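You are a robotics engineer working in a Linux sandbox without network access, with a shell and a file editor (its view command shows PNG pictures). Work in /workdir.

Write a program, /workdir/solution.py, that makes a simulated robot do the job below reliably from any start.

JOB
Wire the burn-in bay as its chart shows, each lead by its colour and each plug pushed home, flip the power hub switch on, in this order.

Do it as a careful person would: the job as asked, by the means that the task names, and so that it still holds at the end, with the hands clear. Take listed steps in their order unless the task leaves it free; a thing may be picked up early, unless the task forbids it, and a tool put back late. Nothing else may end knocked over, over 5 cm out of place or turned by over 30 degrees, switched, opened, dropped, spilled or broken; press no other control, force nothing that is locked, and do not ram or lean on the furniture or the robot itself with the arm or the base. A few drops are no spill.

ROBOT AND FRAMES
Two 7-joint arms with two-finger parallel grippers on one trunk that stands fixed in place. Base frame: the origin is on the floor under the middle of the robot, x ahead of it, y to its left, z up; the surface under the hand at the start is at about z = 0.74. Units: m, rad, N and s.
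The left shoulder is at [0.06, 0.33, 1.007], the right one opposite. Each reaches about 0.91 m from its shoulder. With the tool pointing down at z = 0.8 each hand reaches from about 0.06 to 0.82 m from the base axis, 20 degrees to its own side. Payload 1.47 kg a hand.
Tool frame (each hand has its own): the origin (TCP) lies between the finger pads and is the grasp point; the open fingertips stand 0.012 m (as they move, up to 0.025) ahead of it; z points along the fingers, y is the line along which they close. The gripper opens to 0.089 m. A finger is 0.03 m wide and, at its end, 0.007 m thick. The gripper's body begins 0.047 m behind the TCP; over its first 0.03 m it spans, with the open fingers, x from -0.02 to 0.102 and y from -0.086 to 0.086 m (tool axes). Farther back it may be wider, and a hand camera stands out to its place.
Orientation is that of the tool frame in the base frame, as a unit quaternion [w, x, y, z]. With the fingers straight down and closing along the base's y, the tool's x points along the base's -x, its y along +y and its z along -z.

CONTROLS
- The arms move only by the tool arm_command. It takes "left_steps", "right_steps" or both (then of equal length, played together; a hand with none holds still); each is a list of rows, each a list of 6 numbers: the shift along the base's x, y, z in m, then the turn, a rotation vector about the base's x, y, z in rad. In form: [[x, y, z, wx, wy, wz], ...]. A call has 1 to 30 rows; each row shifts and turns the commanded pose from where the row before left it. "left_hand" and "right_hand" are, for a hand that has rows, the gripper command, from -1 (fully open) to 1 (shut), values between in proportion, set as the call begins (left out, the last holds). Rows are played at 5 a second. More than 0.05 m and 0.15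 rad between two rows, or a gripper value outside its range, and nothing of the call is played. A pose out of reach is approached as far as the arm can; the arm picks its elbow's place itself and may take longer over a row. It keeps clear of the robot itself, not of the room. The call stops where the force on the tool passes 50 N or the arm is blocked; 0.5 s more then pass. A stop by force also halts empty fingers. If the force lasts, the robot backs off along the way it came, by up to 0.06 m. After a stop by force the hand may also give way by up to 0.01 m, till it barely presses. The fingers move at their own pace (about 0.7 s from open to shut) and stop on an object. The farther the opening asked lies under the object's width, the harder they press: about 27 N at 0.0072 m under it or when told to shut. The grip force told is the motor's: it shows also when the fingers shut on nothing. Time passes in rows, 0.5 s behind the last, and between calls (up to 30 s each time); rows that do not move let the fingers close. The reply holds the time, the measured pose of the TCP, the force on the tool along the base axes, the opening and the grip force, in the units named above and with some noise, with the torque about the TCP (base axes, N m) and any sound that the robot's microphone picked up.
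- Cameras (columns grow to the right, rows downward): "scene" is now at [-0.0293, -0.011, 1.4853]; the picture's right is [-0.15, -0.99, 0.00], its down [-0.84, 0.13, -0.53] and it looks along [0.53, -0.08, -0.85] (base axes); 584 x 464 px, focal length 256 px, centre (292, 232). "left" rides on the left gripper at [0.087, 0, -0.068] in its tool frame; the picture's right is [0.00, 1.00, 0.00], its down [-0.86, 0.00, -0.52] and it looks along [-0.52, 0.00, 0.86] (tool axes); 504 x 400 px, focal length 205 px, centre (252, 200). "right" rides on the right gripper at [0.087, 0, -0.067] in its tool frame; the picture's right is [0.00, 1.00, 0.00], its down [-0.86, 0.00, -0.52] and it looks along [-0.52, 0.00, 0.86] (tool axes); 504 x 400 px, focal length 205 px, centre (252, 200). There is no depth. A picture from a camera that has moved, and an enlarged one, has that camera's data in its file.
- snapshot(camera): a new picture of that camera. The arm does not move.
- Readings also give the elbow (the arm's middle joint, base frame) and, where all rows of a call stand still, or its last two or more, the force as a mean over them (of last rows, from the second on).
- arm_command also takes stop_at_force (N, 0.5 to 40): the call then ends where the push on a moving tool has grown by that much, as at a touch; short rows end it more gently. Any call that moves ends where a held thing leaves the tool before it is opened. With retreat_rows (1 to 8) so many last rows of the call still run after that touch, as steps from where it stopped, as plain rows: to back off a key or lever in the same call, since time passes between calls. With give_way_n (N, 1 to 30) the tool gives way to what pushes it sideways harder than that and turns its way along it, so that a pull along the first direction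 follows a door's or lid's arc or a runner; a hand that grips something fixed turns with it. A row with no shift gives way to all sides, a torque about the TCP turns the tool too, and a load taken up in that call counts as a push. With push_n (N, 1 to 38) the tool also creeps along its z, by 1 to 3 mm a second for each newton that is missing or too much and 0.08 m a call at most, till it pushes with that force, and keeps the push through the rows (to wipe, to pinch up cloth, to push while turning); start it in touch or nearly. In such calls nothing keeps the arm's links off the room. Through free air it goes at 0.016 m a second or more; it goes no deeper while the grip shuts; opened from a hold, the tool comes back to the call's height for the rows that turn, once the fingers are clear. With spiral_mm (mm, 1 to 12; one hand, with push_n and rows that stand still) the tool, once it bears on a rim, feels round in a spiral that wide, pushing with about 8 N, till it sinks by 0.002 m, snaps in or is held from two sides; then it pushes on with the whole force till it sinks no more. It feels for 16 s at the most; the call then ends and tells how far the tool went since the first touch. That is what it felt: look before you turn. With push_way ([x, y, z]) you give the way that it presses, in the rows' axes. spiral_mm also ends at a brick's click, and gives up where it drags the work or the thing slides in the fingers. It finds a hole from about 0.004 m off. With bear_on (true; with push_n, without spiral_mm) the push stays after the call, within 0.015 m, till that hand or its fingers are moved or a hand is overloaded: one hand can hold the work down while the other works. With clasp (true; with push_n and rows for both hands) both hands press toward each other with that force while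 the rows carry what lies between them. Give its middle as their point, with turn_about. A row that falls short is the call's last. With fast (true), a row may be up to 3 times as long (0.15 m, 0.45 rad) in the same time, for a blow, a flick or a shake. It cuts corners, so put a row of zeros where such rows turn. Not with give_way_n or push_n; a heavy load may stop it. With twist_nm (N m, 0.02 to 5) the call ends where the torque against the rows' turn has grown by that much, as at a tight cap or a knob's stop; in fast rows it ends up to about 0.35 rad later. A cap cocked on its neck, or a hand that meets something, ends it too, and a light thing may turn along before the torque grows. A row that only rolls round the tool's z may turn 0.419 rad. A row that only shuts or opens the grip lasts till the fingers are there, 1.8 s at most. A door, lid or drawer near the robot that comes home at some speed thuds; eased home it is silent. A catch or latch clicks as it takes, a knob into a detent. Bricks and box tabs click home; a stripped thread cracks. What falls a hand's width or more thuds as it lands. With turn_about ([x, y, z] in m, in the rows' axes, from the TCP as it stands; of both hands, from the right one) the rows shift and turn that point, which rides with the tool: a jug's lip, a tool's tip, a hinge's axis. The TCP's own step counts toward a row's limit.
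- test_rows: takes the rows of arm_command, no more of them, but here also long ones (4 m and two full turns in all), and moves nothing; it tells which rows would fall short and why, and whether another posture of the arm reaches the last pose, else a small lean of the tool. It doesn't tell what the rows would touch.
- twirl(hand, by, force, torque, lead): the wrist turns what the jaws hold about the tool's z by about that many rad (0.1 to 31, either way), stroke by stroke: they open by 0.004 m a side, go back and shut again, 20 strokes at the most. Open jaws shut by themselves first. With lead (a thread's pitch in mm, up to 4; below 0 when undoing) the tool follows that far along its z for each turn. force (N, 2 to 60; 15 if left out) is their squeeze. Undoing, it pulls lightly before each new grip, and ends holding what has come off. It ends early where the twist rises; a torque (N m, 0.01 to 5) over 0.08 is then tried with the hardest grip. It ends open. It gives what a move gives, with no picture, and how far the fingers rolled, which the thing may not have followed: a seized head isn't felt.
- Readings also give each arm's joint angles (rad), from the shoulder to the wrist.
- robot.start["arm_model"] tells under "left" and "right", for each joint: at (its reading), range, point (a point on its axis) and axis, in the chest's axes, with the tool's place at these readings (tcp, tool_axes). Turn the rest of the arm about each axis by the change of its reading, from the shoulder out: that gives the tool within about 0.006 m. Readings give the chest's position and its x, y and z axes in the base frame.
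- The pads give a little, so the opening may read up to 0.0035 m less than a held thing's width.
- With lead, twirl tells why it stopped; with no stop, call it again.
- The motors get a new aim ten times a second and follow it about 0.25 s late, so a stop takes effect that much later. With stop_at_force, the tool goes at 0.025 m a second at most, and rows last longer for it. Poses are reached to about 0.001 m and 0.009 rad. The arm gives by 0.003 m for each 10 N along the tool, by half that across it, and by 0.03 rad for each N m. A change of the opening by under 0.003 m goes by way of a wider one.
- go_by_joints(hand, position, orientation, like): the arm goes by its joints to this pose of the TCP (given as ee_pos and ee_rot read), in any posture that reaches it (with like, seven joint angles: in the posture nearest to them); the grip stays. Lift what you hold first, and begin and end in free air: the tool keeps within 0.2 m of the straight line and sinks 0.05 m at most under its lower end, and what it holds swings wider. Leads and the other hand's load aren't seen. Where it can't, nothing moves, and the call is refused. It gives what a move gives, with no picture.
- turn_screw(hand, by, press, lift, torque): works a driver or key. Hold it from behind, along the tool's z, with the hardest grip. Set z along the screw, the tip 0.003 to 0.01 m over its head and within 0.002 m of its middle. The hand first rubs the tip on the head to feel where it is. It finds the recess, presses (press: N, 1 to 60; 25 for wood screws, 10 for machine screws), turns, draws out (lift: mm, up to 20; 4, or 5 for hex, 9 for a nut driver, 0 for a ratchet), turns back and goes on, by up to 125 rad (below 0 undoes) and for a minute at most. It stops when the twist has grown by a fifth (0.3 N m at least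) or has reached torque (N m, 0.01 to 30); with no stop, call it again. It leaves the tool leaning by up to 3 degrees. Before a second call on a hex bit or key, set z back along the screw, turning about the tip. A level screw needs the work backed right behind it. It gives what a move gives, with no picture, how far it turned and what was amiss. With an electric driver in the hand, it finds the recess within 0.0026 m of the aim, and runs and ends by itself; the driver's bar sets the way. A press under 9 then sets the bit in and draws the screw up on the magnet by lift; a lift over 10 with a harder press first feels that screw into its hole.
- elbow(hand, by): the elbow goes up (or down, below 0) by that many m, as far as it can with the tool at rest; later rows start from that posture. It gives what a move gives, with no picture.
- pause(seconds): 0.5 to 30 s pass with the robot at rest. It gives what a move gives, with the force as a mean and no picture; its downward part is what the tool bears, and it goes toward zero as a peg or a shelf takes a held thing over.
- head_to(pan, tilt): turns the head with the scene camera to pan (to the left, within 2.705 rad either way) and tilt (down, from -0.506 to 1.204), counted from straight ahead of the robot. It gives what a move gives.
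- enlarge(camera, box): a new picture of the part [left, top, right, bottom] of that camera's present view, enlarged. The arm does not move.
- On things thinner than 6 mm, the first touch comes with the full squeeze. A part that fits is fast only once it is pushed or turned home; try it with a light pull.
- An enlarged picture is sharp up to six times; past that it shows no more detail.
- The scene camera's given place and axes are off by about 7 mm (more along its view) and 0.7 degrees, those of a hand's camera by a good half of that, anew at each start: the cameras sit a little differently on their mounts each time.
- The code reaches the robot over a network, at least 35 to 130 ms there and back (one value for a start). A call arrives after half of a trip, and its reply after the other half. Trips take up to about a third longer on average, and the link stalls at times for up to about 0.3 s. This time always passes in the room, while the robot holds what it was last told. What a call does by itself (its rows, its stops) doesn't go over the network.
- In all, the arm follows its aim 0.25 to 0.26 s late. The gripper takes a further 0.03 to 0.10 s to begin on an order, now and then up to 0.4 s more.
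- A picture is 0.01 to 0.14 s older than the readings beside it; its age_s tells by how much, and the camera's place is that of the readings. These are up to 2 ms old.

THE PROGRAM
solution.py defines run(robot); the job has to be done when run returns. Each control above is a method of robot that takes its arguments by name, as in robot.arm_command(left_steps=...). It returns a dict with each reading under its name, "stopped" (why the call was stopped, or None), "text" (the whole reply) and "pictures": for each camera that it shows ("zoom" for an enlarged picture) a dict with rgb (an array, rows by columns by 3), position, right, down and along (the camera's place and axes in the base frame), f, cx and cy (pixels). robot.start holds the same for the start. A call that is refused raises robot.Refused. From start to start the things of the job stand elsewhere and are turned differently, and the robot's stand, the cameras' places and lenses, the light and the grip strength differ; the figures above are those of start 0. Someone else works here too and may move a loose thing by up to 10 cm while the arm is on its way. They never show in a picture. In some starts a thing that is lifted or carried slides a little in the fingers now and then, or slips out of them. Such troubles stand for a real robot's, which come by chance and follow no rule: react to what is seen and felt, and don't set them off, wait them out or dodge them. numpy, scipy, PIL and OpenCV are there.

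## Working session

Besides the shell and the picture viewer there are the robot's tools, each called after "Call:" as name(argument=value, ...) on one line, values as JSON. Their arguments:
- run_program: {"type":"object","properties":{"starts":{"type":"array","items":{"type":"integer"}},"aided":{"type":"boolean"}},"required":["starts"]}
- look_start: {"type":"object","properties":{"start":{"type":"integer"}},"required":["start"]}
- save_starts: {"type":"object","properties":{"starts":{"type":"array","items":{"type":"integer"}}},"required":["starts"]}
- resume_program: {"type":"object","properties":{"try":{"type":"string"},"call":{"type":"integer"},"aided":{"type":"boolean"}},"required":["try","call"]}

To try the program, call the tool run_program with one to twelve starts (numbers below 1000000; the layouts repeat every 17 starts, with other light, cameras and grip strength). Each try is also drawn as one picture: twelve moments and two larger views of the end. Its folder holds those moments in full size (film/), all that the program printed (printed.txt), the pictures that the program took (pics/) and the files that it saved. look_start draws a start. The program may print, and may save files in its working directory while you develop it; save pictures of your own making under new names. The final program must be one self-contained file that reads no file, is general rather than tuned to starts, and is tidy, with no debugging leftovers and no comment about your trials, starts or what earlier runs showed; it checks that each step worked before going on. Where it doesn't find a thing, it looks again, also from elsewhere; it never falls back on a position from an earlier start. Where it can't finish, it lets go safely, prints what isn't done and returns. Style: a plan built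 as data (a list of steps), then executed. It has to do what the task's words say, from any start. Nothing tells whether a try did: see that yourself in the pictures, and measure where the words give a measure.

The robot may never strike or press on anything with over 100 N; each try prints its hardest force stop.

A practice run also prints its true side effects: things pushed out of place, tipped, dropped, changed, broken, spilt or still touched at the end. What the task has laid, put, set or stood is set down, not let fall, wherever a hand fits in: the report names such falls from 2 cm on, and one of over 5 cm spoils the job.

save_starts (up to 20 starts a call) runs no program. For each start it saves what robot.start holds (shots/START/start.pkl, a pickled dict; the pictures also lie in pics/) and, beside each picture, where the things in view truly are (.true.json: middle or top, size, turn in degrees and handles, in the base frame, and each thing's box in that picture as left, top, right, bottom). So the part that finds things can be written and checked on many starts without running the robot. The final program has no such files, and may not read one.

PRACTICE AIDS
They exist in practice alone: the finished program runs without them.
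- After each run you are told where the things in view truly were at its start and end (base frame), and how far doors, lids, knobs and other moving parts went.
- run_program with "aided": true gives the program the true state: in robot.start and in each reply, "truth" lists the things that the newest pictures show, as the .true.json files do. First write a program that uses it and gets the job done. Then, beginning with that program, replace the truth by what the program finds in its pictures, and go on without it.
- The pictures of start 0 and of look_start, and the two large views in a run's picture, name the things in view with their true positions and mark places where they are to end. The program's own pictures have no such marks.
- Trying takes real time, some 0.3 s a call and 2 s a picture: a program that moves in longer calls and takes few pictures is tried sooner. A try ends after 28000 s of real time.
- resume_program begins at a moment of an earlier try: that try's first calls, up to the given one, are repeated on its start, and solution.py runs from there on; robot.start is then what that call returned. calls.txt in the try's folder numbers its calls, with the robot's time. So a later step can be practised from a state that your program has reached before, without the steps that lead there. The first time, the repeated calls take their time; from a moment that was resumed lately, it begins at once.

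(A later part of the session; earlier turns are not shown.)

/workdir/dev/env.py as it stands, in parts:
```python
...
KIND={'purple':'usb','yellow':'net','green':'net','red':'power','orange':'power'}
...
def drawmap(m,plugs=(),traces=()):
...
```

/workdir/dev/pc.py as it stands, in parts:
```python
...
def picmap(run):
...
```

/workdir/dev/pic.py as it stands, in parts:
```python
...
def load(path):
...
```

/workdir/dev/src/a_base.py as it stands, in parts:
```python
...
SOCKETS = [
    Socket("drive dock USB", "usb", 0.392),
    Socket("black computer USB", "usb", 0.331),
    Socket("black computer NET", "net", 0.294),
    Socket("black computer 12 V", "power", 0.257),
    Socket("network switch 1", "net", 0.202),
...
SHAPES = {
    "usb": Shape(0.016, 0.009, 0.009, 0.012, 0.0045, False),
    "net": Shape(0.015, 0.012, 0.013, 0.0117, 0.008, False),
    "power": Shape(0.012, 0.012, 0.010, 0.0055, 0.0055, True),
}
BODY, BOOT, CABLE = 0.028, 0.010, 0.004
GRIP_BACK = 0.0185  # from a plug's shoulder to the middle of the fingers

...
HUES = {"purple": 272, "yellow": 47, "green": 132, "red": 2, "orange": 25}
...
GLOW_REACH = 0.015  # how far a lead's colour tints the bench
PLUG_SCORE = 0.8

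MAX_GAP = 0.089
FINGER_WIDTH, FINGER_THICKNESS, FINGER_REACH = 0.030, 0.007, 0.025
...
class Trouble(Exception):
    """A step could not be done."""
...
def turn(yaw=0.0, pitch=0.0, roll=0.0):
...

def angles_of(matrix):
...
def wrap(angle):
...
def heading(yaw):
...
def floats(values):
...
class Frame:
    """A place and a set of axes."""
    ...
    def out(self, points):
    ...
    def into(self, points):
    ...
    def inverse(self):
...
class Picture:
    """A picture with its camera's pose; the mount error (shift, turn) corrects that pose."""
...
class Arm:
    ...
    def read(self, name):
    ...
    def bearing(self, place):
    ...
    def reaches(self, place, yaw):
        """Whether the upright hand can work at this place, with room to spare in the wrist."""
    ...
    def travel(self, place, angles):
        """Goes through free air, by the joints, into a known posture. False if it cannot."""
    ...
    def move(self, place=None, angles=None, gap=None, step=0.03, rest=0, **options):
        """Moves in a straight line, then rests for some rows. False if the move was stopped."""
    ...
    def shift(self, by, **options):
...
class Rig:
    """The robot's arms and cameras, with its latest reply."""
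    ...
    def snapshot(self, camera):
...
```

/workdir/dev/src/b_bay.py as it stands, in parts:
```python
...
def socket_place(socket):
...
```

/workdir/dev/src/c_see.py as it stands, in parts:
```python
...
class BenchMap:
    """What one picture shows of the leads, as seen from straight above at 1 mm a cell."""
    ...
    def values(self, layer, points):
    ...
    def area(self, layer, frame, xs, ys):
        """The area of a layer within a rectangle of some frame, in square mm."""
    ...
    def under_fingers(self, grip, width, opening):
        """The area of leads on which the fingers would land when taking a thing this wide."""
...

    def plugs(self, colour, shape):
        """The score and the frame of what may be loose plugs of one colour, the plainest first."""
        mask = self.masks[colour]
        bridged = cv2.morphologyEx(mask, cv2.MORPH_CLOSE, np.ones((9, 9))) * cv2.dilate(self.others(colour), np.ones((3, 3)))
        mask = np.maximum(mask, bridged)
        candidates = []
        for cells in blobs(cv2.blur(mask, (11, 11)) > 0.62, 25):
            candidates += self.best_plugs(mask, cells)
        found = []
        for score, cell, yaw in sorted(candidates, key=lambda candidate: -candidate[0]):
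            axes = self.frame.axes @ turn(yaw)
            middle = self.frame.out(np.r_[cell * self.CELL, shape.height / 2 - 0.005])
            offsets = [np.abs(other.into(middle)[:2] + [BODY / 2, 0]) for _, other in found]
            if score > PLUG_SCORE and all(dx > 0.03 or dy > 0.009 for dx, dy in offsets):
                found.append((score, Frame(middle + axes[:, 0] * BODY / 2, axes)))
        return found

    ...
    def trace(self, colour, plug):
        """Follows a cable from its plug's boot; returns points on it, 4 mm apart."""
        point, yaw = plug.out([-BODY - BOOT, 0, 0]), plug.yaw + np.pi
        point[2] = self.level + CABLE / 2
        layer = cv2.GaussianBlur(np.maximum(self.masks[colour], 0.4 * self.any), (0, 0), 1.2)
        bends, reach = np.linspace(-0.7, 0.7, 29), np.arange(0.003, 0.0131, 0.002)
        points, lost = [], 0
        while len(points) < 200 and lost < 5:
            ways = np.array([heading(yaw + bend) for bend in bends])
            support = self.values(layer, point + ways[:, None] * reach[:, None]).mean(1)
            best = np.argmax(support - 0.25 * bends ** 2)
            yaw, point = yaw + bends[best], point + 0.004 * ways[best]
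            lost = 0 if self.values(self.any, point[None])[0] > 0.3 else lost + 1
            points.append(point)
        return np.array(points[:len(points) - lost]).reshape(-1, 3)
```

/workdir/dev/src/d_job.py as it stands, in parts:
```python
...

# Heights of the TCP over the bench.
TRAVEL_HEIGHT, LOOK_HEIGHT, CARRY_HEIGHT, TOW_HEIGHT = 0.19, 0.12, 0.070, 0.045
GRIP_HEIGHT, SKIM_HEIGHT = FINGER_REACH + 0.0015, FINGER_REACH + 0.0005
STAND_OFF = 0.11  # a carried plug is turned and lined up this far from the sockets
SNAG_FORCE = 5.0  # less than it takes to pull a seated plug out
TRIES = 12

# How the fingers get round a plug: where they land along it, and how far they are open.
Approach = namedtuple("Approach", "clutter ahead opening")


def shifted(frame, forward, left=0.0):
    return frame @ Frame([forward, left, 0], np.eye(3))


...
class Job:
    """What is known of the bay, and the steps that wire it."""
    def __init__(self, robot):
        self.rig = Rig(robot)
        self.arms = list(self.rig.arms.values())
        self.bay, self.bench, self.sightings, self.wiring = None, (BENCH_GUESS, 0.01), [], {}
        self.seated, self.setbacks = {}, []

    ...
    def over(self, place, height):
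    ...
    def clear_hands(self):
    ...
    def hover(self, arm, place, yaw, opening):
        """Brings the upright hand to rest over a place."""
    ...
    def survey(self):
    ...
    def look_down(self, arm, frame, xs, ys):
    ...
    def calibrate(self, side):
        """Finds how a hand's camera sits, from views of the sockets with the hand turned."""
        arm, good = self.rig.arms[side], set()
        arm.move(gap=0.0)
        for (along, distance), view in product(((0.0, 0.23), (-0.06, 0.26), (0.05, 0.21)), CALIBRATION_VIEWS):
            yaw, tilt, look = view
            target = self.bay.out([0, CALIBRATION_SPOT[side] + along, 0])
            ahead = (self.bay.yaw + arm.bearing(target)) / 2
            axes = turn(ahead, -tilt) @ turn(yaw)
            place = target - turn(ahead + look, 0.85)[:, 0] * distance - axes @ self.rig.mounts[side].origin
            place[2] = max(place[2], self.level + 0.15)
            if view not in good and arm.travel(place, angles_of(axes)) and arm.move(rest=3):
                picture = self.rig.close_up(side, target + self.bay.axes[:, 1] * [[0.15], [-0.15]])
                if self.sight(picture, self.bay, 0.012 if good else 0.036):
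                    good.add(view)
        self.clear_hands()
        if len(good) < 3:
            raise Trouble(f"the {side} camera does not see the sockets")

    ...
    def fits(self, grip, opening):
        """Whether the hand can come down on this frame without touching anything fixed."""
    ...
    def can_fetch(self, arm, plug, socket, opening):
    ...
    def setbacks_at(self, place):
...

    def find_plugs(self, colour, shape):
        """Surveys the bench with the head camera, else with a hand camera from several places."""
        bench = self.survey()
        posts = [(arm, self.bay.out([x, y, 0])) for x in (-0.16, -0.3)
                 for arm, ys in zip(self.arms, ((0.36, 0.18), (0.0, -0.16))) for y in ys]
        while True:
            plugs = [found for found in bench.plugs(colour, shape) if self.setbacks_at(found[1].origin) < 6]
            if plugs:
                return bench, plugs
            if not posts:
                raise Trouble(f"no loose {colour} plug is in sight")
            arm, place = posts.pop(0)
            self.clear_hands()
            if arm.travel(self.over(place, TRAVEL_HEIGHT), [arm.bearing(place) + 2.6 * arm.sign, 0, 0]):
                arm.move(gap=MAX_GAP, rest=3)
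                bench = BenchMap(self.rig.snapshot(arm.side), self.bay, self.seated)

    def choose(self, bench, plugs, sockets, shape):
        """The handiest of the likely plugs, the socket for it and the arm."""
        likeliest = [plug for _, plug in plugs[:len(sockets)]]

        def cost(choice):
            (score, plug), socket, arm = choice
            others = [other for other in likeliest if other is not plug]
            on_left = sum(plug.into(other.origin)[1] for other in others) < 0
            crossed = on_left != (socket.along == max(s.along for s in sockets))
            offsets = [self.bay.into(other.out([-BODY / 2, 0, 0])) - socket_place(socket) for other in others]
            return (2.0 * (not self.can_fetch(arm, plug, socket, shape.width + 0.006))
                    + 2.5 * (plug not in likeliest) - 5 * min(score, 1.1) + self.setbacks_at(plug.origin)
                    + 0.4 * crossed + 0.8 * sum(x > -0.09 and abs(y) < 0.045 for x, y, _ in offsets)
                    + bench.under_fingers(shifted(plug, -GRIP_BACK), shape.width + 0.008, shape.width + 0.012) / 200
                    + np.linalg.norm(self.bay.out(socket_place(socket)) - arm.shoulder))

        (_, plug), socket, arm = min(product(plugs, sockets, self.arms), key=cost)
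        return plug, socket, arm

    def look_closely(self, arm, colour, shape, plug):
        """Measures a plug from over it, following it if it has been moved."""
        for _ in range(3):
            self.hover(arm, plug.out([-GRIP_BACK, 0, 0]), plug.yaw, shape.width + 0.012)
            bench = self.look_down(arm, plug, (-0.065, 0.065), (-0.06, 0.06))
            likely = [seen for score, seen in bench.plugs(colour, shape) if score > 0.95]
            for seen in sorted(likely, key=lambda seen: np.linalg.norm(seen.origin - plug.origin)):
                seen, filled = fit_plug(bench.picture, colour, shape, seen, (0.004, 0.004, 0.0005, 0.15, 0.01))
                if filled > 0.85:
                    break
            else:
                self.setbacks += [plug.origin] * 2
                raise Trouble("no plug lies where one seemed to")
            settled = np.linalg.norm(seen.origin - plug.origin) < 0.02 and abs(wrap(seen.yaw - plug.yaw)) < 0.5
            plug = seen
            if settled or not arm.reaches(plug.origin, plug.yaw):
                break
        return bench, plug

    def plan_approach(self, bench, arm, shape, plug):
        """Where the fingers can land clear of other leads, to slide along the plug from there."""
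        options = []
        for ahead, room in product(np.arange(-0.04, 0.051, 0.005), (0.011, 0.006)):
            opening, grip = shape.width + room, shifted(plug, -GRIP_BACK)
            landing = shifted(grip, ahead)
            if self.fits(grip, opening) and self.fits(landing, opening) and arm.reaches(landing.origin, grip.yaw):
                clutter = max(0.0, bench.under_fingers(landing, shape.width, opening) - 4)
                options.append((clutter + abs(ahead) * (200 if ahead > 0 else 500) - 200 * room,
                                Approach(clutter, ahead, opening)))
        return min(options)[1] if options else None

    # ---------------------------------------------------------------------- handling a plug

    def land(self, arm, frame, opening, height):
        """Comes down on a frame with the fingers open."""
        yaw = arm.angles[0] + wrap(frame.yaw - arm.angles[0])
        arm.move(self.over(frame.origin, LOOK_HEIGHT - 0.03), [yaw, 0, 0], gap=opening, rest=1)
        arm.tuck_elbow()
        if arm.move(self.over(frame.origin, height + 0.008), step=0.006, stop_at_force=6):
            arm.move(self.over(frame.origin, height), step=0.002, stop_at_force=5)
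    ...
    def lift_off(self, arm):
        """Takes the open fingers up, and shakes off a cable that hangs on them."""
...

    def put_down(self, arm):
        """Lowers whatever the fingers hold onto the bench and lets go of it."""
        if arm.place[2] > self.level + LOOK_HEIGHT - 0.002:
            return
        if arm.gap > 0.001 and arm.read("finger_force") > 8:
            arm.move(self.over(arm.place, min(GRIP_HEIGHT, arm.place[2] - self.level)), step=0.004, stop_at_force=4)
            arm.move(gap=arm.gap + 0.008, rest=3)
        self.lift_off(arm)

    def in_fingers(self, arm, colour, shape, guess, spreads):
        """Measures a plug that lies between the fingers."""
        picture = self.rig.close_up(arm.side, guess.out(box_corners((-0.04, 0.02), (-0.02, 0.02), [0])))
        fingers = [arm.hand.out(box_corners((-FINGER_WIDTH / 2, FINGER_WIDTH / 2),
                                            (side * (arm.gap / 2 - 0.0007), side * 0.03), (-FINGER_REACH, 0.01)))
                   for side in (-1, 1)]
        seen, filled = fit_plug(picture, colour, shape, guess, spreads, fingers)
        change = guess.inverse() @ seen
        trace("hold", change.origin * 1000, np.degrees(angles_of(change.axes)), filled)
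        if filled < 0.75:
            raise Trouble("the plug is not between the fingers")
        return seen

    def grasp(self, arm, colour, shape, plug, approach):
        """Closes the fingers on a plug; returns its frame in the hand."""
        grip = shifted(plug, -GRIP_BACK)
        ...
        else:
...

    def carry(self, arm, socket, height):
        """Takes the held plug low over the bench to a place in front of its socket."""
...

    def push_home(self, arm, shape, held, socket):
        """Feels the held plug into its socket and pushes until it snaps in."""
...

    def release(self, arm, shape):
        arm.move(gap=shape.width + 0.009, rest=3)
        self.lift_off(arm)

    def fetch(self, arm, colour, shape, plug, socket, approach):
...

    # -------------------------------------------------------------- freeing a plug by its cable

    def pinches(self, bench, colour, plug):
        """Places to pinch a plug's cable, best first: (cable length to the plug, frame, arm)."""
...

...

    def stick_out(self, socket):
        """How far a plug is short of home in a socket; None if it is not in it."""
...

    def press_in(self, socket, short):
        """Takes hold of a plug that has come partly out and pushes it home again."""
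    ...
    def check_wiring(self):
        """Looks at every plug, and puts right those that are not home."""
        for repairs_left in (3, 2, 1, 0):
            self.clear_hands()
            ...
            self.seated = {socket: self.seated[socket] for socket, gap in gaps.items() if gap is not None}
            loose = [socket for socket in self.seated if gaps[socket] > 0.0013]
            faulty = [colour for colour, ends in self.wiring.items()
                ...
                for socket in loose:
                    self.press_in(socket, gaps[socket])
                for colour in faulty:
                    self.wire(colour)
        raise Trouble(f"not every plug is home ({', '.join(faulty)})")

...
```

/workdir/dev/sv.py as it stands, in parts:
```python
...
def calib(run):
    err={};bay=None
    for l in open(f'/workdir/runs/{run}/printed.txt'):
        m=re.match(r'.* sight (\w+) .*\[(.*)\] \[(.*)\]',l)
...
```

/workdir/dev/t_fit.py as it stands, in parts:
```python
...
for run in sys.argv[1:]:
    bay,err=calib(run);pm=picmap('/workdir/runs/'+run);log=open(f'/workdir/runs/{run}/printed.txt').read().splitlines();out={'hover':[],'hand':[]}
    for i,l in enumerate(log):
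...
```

View /workdir/dev/g.png

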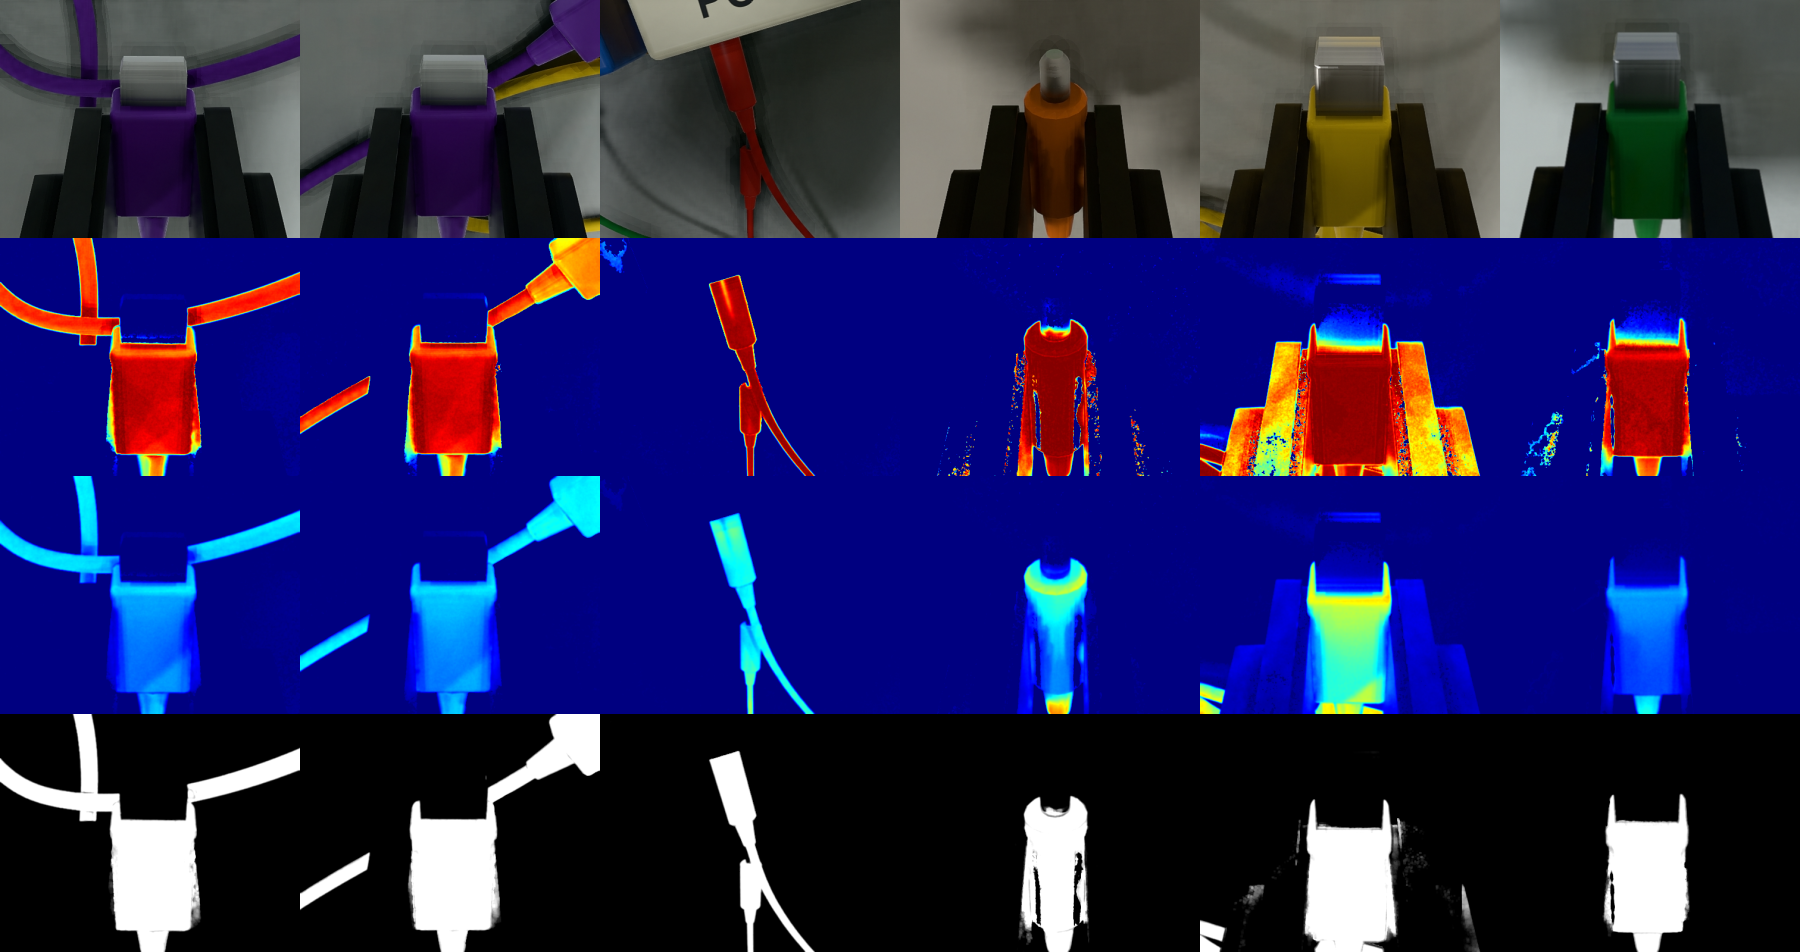

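```bash
cd /workdir && cp dev/src/d_job.py dev/d_job_009.py && python - <<'EOF'
p='dev/src/d_job.py';s=open(p).read()
def swap(a,b,new):
    global s
    i=s.index(a);j=s.index(b,i);s=s[:i]+new+s[j:]
swap('# Heights of the TCP','def shifted','''# Heights of the TCP over the bench.
TRAVEL_HEIGHT, LOOK_HEIGHT, CARRY_HEIGHT = 0.19, 0.12, 0.070
GRIP_HEIGHT, PINCH_HEIGHT = FINGER_REACH + 0.0015, FINGER_REACH + 0.0005
OVER_CABLE_HEIGHT = FINGER_REACH + CABLE + 0.0003
STAND_OFF = 0.11  # a carried plug is turned and lined up this far from the sockets
SNAG_FORCE = 5.0  # less than it takes to pull a seated plug out
TRIES = 12

# A hold on a cable: its length from there to the plug's tip, the hand's frame and the arm.
Pinch = namedtuple("Pinch", "length frame arm")


''')
swap('    def find_plugs','    def look_closely','''    def find_plugs(self, colour, shape):
        """Surveys the bench with the head camera, else with a hand camera from several places."""
        bench = self.survey()
        posts = [(arm, self.bay.out([x, y, 0])) for x in (-0.16, -0.3)
                 for arm, ys in zip(self.arms, ((0.36, 0.18), (0.0, -0.16))) for y in ys]
        while True:
            plugs = [found for found in bench.plugs(colour, shape) if self.setbacks_at(found[1].origin) < 6]
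            if plugs or not posts:
                return bench, plugs
            arm, place = posts.pop(0)
            self.clear_hands()
            if arm.travel(self.over(place, TRAVEL_HEIGHT), [arm.bearing(place) + 2.6 * arm.sign, 0, 0]):
                arm.move(gap=MAX_GAP, rest=3)
                bench = BenchMap(self.rig.snapshot(arm.side), self.bay, self.seated)

    def forward_pull(self, plug, socket):
        """How far a plug goes its own way to a socket; that much, its twin is dragged along."""
        return plug.into(self.bay.out(socket_place(socket)))[0]

    def choose(self, bench, plugs, sockets, shape):
        """The handiest of the likely plugs, the socket for it and the arm."""
        likeliest = [plug for _, plug in plugs[:len(sockets)]]

        def cost(choice):
            (score, plug), socket, arm = choice
            twins = [other for other in likeliest if other is not plug]
            on_left = sum(plug.into(twin.origin)[1] for twin in twins) < 0
            crossed = on_left != (socket.along == max(s.along for s in sockets))
            grip = shifted(plug, -GRIP_BACK)
            return (3.0 * (not self.can_fetch(arm, plug, socket, shape.width + 0.006))
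                    + 3.5 * (plug not in likeliest) - 5 * min(score, 1.1) + self.setbacks_at(plug.origin)
                    + 0.4 * crossed + 12 * len(twins) * (self.forward_pull(plug, socket)
                                                         - min(self.forward_pull(plug, s) for s in sockets))
                    + bench.under_fingers(grip, shape.width + 0.008, shape.width + 0.012) / 400
                    + np.linalg.norm(self.bay.out(socket_place(socket)) - arm.shoulder))

        (_, plug), socket, arm = min(product(plugs, sockets, self.arms), key=cost)
        return plug, socket, arm

''')
s=s.replace("bench = self.look_down(arm, plug, (-0.065, 0.065), (-0.06, 0.06))","bench = self.look_down(arm, plug, (-0.11, 0.05), (-0.06, 0.06))")
swap('    def plan_approach','    # ---------------------------------------------------------------------- handling','''    def plan_grip(self, bench, shape, plug):
        """The opening and the height for taking a plug, with the least under the fingers."""
        grip = shifted(plug, -GRIP_BACK)
        options = [(bench.under_fingers(grip, shape.width, opening) - 1000 * opening, opening)
                   for opening in shape.width + np.array([0.011, 0.006]) if self.fits(grip, opening)]
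        if not options:
            return None
        opening = min(options)[1]
        beside = bench.under_fingers(grip, shape.width, shape.width) + bench.under_fingers(grip, 0, opening)
        return opening, OVER_CABLE_HEIGHT if beside > 10 else GRIP_HEIGHT

''')
s=s.replace("bench.under_fingers(grip, 0, opening)","bench.under_fingers(grip, shape.width, opening)")
swap('    def put_down','    def in_fingers','''    def put_down(self, arm):
        """Lowers whatever the fingers hold onto the bench and lets go of it."""
        if arm.gap > 0.001 and arm.read("finger_force") > 8:
            arm.move(self.over(arm.place, min(GRIP_HEIGHT, arm.place[2] - self.level)), step=0.004, stop_at_force=4)
            arm.move(gap=arm.gap + 0.008, rest=3)
        self.lift_off(arm)

''')
swap('    def grasp','    def carry','''    def grasp(self, arm, shape, plug, opening, height):
        """Closes the fingers on a plug; returns its frame in the hand."""
        self.land(arm, shifted(plug, -GRIP_BACK), opening, height)
        arm.move(gap=0.0, rest=4)
        if arm.gap > shape.width + 0.0017 and height < OVER_CABLE_HEIGHT:
            arm.move(gap=opening + 0.006, rest=2)
            arm.move(self.over(arm.place, OVER_CABLE_HEIGHT), rest=1)
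            arm.move(gap=0.0, rest=4)
        held = Frame(arm.hand.into(plug.origin) * [1, 0, 1], np.eye(3))
        trace("grasped", arm.gap, held.origin * 1000)
        if abs(arm.gap - shape.width) > 0.0017:
            raise Trouble("the fingers do not hold the plug squarely")
        return held

''')
swap('    def push_home','    # -------------------------------------------------------------- freeing','''    def snaps_in(self, arm, spiral):
        """Pushes the held plug toward the devices, feeling round for its socket."""
        heard = len(self.rig.sounds)
        arm.move(rest=4, push_n=18, push_way=floats(self.bay.axes[:, 0]), spiral_mm=spiral)
        return any("snap" in sound for sound in self.rig.sounds[heard:])

    def push_home(self, arm, shape, held, socket):
        """Feels the held plug into its socket and pushes until it snaps in."""
        way = self.bay.axes[:, 0]
        for spiral, pitch in ((4, 0.0), (8, -angles_of(held.axes)[1])):
            angles = [self.bay.yaw, pitch, 0]
            home = self.bay.out([shape.tip, socket.along, 0]) - turn(*angles) @ held.out([shape.tip, 0, 0])
            if not arm.move(home - way * (shape.tip + 0.006), angles, step=0.01, rest=1, stop_at_force=8):
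                arm.shift(-way * 0.003)
            arm.move(home + way * 0.005, step=0.002, stop_at_force=6)
            trace("touch", (arm.hand.origin - home) * 1000, arm.read("elbow"))
            snapped = self.snaps_in(arm, spiral)
            trace("pushed", (arm.hand.origin - home) * 1000, snapped)
            if not snapped and (home - arm.hand.origin) @ way < shape.tip / 2:
                arm.move(gap=shape.width + 0.004, rest=3)
                arm.move(gap=0.0, rest=4)
                snapped = self.snaps_in(arm, 2)
                trace("again", (arm.hand.origin - home) * 1000, snapped)
            if snapped:
                return
            arm.shift(-way * (shape.tip + 0.005), step=0.003)
        arm.move(self.bay.out([-STAND_OFF, socket.along, -held.origin[2]]), [self.bay.yaw, 0, 0])
        raise Trouble("the plug did not snap in")

    def release(self, arm, shape):
        arm.shift(-0.002 * self.bay.axes[:, 0], gap=shape.width + 0.009, rest=3)
        self.lift_off(arm)

    def fetch(self, arm, colour, shape, plug, socket, grip):
        """Picks a plug up and seats it."""
        held = self.grasp(arm, shape, plug, *grip)
        self.carry(arm, socket, -held.origin[2])
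        seen = self.in_fingers(arm, colour, shape, arm.hand @ held, (0.002, 0.0005, 0.002, 0.01, 0.1))
        self.push_home(arm, shape, arm.hand.inverse() @ seen, socket)
        self.seated[socket] = colour
        self.release(arm, shape)

''')
s=s.replace('''        arm.shift(-0.002 * self.bay.axes[:, 0], gap=shape.width + 0.009, rest=3)
''','''        arm.move(gap=shape.width + 0.009, rest=3)
        arm.shift(-0.002 * self.bay.axes[:, 0])
''')
swap('    def pinches','    def stick_out','''    def pinches(self, bench, colour, plug, ideal):
        """Places to pinch a plug's cable, best first; ideally this far from the plug."""
        points, found = bench.trace(colour, plug), []
        for index in range(4, min(len(points) - 3, 75)):
            way = points[index - 3] - points[index + 3]
            grip = Frame(points[index], turn(np.arctan2(way[1], way[0])))
            length = TRACE_STEP * index + BOOT + BODY
            doubt = (bench.under_fingers(grip, 0.009, 0.016) / 400 + abs(length - ideal)
                     + 0.05 * self.setbacks_at(grip.origin)
                     + 0.2 * (1 - bench.values(bench.masks[colour], points[index - 3:index + 4]).mean()))
            for arm, flip in product(self.arms, (0, np.pi)):
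                hand = grip @ Frame(np.zeros(3), turn(flip))
                if arm.reaches(hand.origin, hand.yaw) and self.fits(hand, 0.02):
                    found.append((doubt + 0.01 * abs(wrap(hand.yaw - arm.bearing(hand.origin)))
                                  + 0.1 * np.linalg.norm(hand.origin - arm.shoulder), Pinch(length, hand, arm)))
        return [pinch for _, pinch in sorted(found, key=lambda option: option[0])]

    def laying_place(self, bench, colour, plugs, sockets, pinch):
        """Where to lay a pinched cable so that the plugs that go with it lie in the open."""
        arm, start = pinch.arm, pinch.frame
        others = cv2.blur(bench.others(colour), (41, 41))
        wrist, options = wrap(start.yaw - arm.bearing(start.origin)) + arm.bearing(start.origin), []
        anchors = [socket for socket, seated in self.seated.items() if seated == colour]
        for x, y, swing in product(np.arange(-0.32, -0.05, 0.02), np.arange(-0.22, 0.45, 0.03),
                                   np.arange(-3, 4) * np.pi / 8):
            goal = Frame(self.over(self.bay.out([x, y, 0]), CABLE / 2), turn(start.yaw + swing))
            ends = [goal @ start.inverse() @ plug for plug in plugs]
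            middles = np.array([end.out([-BODY / 2, 0, 0]) for end in ends])
            depth, along, _ = self.bay.into(middles).T
            slack = min([self.cable_length(colour) - pinch.length - np.hypot(x, y - anchor.along)
                         for anchor in anchors], default=0.0)
            if (arm.reaches(goal.origin, goal.yaw) and abs(wrist + swing - arm.bearing(goal.origin)) < 2.85
                    and -0.325 < depth.min() and depth.max() < -0.08 and -0.2 < along.min() and along.max() < 0.44):
                pull = min(self.forward_pull(end, socket) for end in ends for socket in sockets)
                options.append((np.linalg.norm(goal.origin - start.origin) + 0.05 * abs(swing)
                                + 5 * bench.values(others, middles).sum() + 3 * max(0.0, -slack)
                                + 2 * max(0.0, depth.max() + 0.14) + 2 * max(0.0, pull) * (len(sockets) - 1)
                                + 0.1 * sum(self.setbacks_at(end.origin) for end in ends), goal, ends))
        for _, goal, ends in sorted(options, key=lambda option: option[0]):
            if self.fits(goal, 0.02) and all(any(self.can_fetch(other, end, socket, 0.04) for other in self.arms
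                                                 for socket in sockets) for end in ends):
                trace("ends", *[self.bay.into(end.origin) for end in ends])
                return goal
        return None

    def pinch_cable(self, colour, pinch):
        arm, grip = pinch.arm, pinch.frame
        self.setbacks.append(grip.origin)
        self.hover(arm, grip.origin, grip.yaw, 0.016)
        close, offsets = self.look_down(arm, grip, (-0.04, 0.04), (-0.05, 0.05)), np.arange(-0.012, 0.0121, 0.0005)
        areas = np.array([close.area(close.masks[colour], grip, (-0.008, 0.008), (y - 0.003, y + 0.003))
                          for y in offsets]) - 500 * np.abs(offsets)
        grip = shifted(grip, 0, offsets[np.argmax(areas)])
        if areas.max() < 25 or not self.fits(grip, 0.014):
            raise Trouble("the cable is not where it was")
        self.land(arm, grip, 0.014, PINCH_HEIGHT)
        arm.move(gap=0.0, rest=4)
        trace("pinch", arm.gap, arm.hand.origin, areas.max(), offsets[np.argmax(areas)])
        if not 0.001 < arm.gap < CABLE + 0.0015:
            raise Trouble("the fingers do not hold the cable alone")

    def lay_afresh(self, bench, colour, plugs, sockets, ideal):
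        """Lifts plugs clear by their cable and lays them down, trailing, on top of the rest."""
        for pinch in self.pinches(bench, colour, plugs[0], ideal)[:12]:
            carried = [plug for plug in plugs if plug is plugs[0] or pinch.length > 0.12]
            goal = self.laying_place(bench, colour, carried, sockets, pinch)
            if goal:
                break
        else:
            raise Trouble("the cable offers no hold")
        arm, start = pinch.arm, pinch.frame
        trace("lay", pinch.length, self.bay.into(start.origin), np.degrees(start.yaw), arm.side, self.bay.into(goal.origin), np.degrees(goal.yaw))
        self.pinch_cable(colour, pinch)
        toward = start.into(np.mean([plug.origin for plug in carried], 0)) * [1, 1, 0]
        height, yaw = PINCH_HEIGHT + 0.9 * pinch.length, arm.angles[0] + wrap(goal.yaw - start.yaw)
        route = [(self.over(arm.place, height), arm.angles[0])]
        route += [(self.over(goal.out(ahead * toward), PINCH_HEIGHT + share * pinch.length), yaw)
                  for ahead, share in ((0.45, 0.9), (0.15, 0.5), (0.0, 0.05))]
        for place, yaw in route:
            arm.move(place, [yaw, 0, 0], step=0.01, stop_at_force=SNAG_FORCE)
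            trace("  at", self.bay.into(arm.hand.origin), arm.read("elbow"), self.rig.snapshot("scene") and "")

    # ------------------------------------------------------------------------ wiring a lead

    def cable_length(self, colour):
        first, second = self.wiring[colour]
        return abs(first.along - second.along) + LEAD_SLACK

    def rivals(self, colour):
        """The wired leads whose sockets lie among this lead's, so that it must cross over them."""
        low, high = sorted(socket.along for socket in self.wiring[colour])
        return [other for other in set(self.seated.values()) - {colour}
                if min(s.along for s in self.wiring[other]) < high and max(s.along for s in self.wiring[other]) > low]

    def plug_in(self, colour, sockets, bench, plugs):
        """Seats one more plug of a lead, or else makes one easier to get at."""
        shape, middle = SHAPES[sockets[0].kind], self.cable_length(colour) / 2 + BODY + BOOT
        plug, socket, arm = self.choose(bench, plugs, sockets, shape)
        both = [plug] + [twin for _, twin in plugs if twin is not plug][:len(sockets) - 1]
        setbacks = self.setbacks_at(plug.origin)
        self.setbacks.append(plug.origin)
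        trace(colour, len(plugs), self.bay.into(plug.origin), np.degrees(plug.yaw), socket.name, arm.side, setbacks)
        if len(both) == 2 and not self.lifts[colour] and bench.meets(colour, self.rivals(colour)):
            self.lifts[colour] += 1
            return self.lay_afresh(bench, colour, both, sockets, middle)
        if setbacks % 3 != 2 and self.can_fetch(arm, plug, socket, shape.width):
            close, seen = self.look_closely(arm, colour, shape, plug)
            grip = self.plan_grip(close, shape, seen)
            covered = close.covers(list(set(HUES) - {colour}), colour, shape, seen, 0.0)
            threaded = close.covers(self.rivals(colour), colour, shape, seen, 0.07)
            trace("seen", seen.origin, np.degrees(seen.yaw), grip and np.array(grip), covered, threaded)
            if (covered or threaded) and self.lifts[colour] < 3:
                self.lifts[colour] += 1
                return self.lay_afresh(bench, colour, both, sockets, middle if threaded else 0.1)
            if grip and self.can_fetch(arm, seen, socket, grip[0]):
                return self.fetch(arm, colour, shape, seen, socket, grip)
        return self.lay_afresh(bench, colour, both, sockets, 0.06)

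    def wire(self, colour):
        self.setbacks, self.lifts[colour] = [], 0
        for _ in range(TRIES):
            empty = [socket for socket in self.wiring[colour] if socket not in self.seated]
            bench, plugs = self.find_plugs(colour, SHAPES[empty[0].kind]) if empty else (None, [])
            if not plugs:
                return
            try:
                self.plug_in(colour, empty, bench, plugs)
            except Trouble as trouble:
                print(f"{colour} lead: {trouble}")
            for arm in self.arms:
                self.put_down(arm)

''')
s=s.replace("self.seated, self.setbacks = {}, []","self.seated, self.setbacks, self.lifts = {}, [], Counter()")
s=s.replace('''        for repairs_left in (3, 2, 1, 0):''','''        pressed = set()
        for repairs_left in (3, 2, 1, 0):''').replace("if gaps[socket] > 0.0013]","if gaps[socket] > (0.002 if socket in pressed else 0.0012)]").replace('''                    self.press_in(socket, gaps[socket])
''','''                    self.press_in(socket, gaps[socket])
                    pressed.add(socket)
''')
s=s.replace('''        arm.move(gap=0.0)
        for (along''','''        arm.move(gap=0.012)
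        for (along''') if False else s
open(p,'w').write(s)

p='dev/src/a_base.py';s=open(p).read()
s=s.replace("GRIP_BACK = 0.0185","LEAD_SLACK = 0.23  # a cable is about this much longer than its sockets are apart\nGRIP_BACK = 0.0185")
s=s.replace("PLUG_SCORE = 0.8\n","PLUG_SCORE = 0.8\nTRACE_STEP = 0.004\n")
open(p,'w').write(s)
p='dev/src/c_see.py';s=open(p).read()
s=s.replace('''    def plugs(self, colour, shape):''','''    def meets(self, colour, others):
        """Whether a lead touches any of these others."""
        own = cv2.dilate(cv2.morphologyEx(self.masks[colour], cv2.MORPH_OPEN, np.ones((2, 2))), np.ones((7, 7)))
        return any(np.sum((own > 0.6) & (self.masks[other] > 0.6)) > 12 for other in others)

    def covers(self, others, colour, shape, plug, length):
        """Whether one of these other leads lies over a plug, or over this much of its cable."""
        points = np.r_[plug.out(np.outer(np.arange(shape.tip / 2, -BODY - BOOT, -TRACE_STEP), [1, 0, 0])),
                       self.trace(colour, plug)[:int(length / TRACE_STEP)]]
        points = np.linspace(points[:-1], points[1:], 4, endpoint=False).reshape(-1, 3)
        bare = self.values(cv2.dilate(self.masks[colour], np.ones((2, 2))), points) < 0.3
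        return any(np.sum(bare & (self.values(self.masks[other], points) > 0.7)) >= 2 for other in others)

    def plugs(self, colour, shape):''')
s=s.replace("returns points on it, 4 mm apart.","returns points on it, a step apart.").replace("point + 0.004 * ways[best]","point + TRACE_STEP * ways[best]")
open(p,'w').write(s)
EOF
cat > dev/debug.py <<'EOF'


import time as _time, builtins as _b
np.set_printoptions(precision=3, suppress=True, linewidth=200)
_T0=_time.time();_N=[0,0.0];_F=open('trace.txt','w')
def trace(*a):
    _b.print(f"[{_N[0]} {_time.time()-_T0:.0f}s]",*[round(float(x),4) if isinstance(x,(float,np.floating)) else x for x in a],file=_F,flush=True)
def print(*a):
    trace('PRINT',*a)
    if 'lead:' not in a[0]: _b.print(*a)
_call=Rig.call
def _c(self,control,**k):
    r=_call(self,control,**k);_N[0]+=1
    if r.get('stopped') and 'stop_at_force' not in k:
        if 'it sank' not in r['stopped']: trace('STOPPED',control,r['stopped'])
    elif r.get('stopped') and k['stop_at_force'] not in (6,): trace('stop',k['stop_at_force'],r['stopped'][:90])
    for l in r.get('text','').splitlines():
        if ('heard' in l and 'snap' not in l) or 'leant' in l or 'short' in l: trace('TEXT',l[:200])
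    if 'truth' in r and control in('enlarge',) and k['camera']!='scene':
        a=self.arms[k['camera']]
        for o in r['truth']:
            if o['name'].endswith('plug') and np.linalg.norm((np.array(o['centre'])-a.hand.origin)[:2])<0.02:
                tip={'p':.009,'y':.013,'g':.013}.get(o['name'][0],.01);y=np.radians(o['yaw']+90)
                sh=np.array(o['centre'])+heading(y)*(0.038-tip)/2
                trace('  true',o['name'],sh,round(np.degrees(wrap(y))),o['tilt'],'in hand',a.hand.into(sh)*1000)
    return r
Rig.call=_c
_fb=Job.feel_bench
def _f(self):
    _fb(self)
    trace('bay',np.r_[self.bay.origin,self.bay.yaw]*1000)
    for k,v in self.rig.errors.items(): trace('calib',k,v*1000)
PLAN=[s._replace(action=_f) if s.action is _fb else s for s in PLAN]
EOF
cat > dev/log.sh <<'EOF'
# log.sh RUN [grep -v pattern]
f=$(ls runs/$1/trace.txt runs/$1/*/trace.txt 2>/dev/null | head -1)
grep -v "${2:-ZZZ}" $f | sed -e 's/stopped in row \([0-9]*\) ([a-z]* hand): /r\1 /; s/; the commanded pose is now the measured one//; s/the force on the tool changed by as much as was asked.*/force/; s/  */ /g; s/np.float64//; s/array//; s/\[ /[/g; s/^\[\([0-9]*\) [0-9]*s\]/\1/; s/\(\.[0-9]\)[0-9][0-9][0-9] \([a-z]\)/\1 \2/g' | cut -c1-150
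EOF
sed -i "s#for l in open(f'/workdir/runs/{run}/printed.txt'):#for l in logtext(run).splitlines():#; s#log=open(f'/workdir/runs/{run}/printed.txt').read()#log=logtext(run)#" dev/sv.py dev/t_fit.py
cat >> dev/env.py <<'EOF'
def logtext(run):
    fs=glob.glob(f'/workdir/runs/{run}/trace.txt')+glob.glob(f'/workdir/runs/{run}/*/trace.txt')+[f'/workdir/runs/{run}/printed.txt']
    return open(fs[0]).read()
EOF
cat > dev/t_plan.py <<'EOF'
# offline: plan a re-lay on a survey.  t_plan.py run call colour wired...
exec(open('/workdir/dev/env.py').read())
from pc import picmap
from sv import calib
trace=lambda *a:print(*a)
class R:
    start=pickle.load(open('/workdir/shots/0/start.pkl','rb'))
W={'purple':(0,1),'yellow':(2,4),'green':(6,12),'red':(3,8),'orange':(10,13)}
ims=[]
for spec in sys.argv[1:]:
    run,c,col,wired,ideal=spec.split(',');job=Job(R());job.bay,err=calib(run);pm=picmap('/workdir/runs/'+run)
    job.wiring={k:[SOCKETS[i] for i in v] for k,v in W.items()}
    job.seated={s:k for k in W if k[0] in wired for s in job.wiring[k]}
    for ch in wired:
        if ch.isdigit(): job.seated[job.wiring[col][int(ch)]]=col
    k=max(q for q in pm if q<=int(c));b=BenchMap(Picture(load(pm[k][:-4]),'scene',err['scene']),job.bay,job.seated)
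    socks=[s for s in job.wiring[col] if s not in job.seated];sh=SHAPES[KIND[col]];ps=b.plugs(col,sh)
    plug,sock,arm=job.choose(b,ps,socks,sh);both=[plug]+[t for _,t in ps if t is not plug][:len(socks)-1]
    print(spec,job.bay.into(plug.origin),sock.name,arm.side,'meets',b.meets(col,job.rivals(col)),job.rivals(col));t0=time.time()
    for pinch in job.pinches(b,col,plug,float(ideal) or job.cable_length(col)/2+BODY+BOOT)[:12]:
        carried=[p for p in both if p is plug or pinch.length>0.12];goal=job.laying_place(b,col,carried,socks,pinch)
        if goal: break
    print(pinch.length,pinch.arm.side,time.time()-t0);T=goal@pinch.frame.inverse()
    ims.append(drawmap(b,[pinch.frame@Frame([0.014,0,0],np.eye(3)),goal@Frame([0.014,0,0],np.eye(3))]+[T@p for p in carried],[T.out(b.trace(col,plug))])[:440,:,::-1])
while len(ims)%2: ims.append(ims[0]*0)
cv2.imwrite('/workdir/dev/g.png',np.vstack([np.hstack(ims[i:i+2]) for i in range(0,len(ims),2)]))
EOF
python dev/t_plan.py 009_start12,185,orange,pyg,0 009_start14,173,orange,pyg,0 009_start1,170,orange,pyg,0 009_start14,193,red,pyg1,0 009_start12,149,green,py0,0.06 009_start7,174,green,py,0.06
```

```text
009_start12,185,orange,pyg,0 [-0.278   0.1267 -0.032 ] white computer 12 V right meets True ['green']
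ends [-0.2838  0.1394 -0.032 ] [-0.3149  0.1161 -0.032 ]
0.24600000000000002 right 0.5162656307220459
009_start14,173,orange,pyg,0 [-0.2004 -0.0452 -0.032 ] white computer 12 V right meets True ['green']
ends [-0.1877 -0.0286 -0.032 ] [-0.2507 -0.0546 -0.032 ]
0.19 right 0.5278897285461426
009_start1,170,orange,pyg,0 [-0.2028  0.0992 -0.032 ] white computer 12 V right meets True ['green']
ends [-0.2118  0.0988 -0.032 ] [-0.2638  0.0938 -0.032 ]
0.24600000000000002 right 0.5619041919708252
009_start14,193,red,pyg1,0 [-0.0403  0.029  -0.032 ] black computer 12 V left meets True ['green', 'yellow']
ends [-0.1407 -0.1841 -0.032 ]
0.262 right 0.5898847579956055
009_start12,149,green,py0,0.06 [-0.0153 -0.023  -0.032 ] white computer NET right meets False []
ends [-0.1268 -0.0615 -0.032 ]
0.062 right 0.5056407451629639
009_start7,174,green,py,0.06 [-0.011  -0.0115 -0.032 ] white computer NET right meets False []
ends [-0.1551 -0.0141 -0.032 ]
0.062 right 0.428494930267334
```

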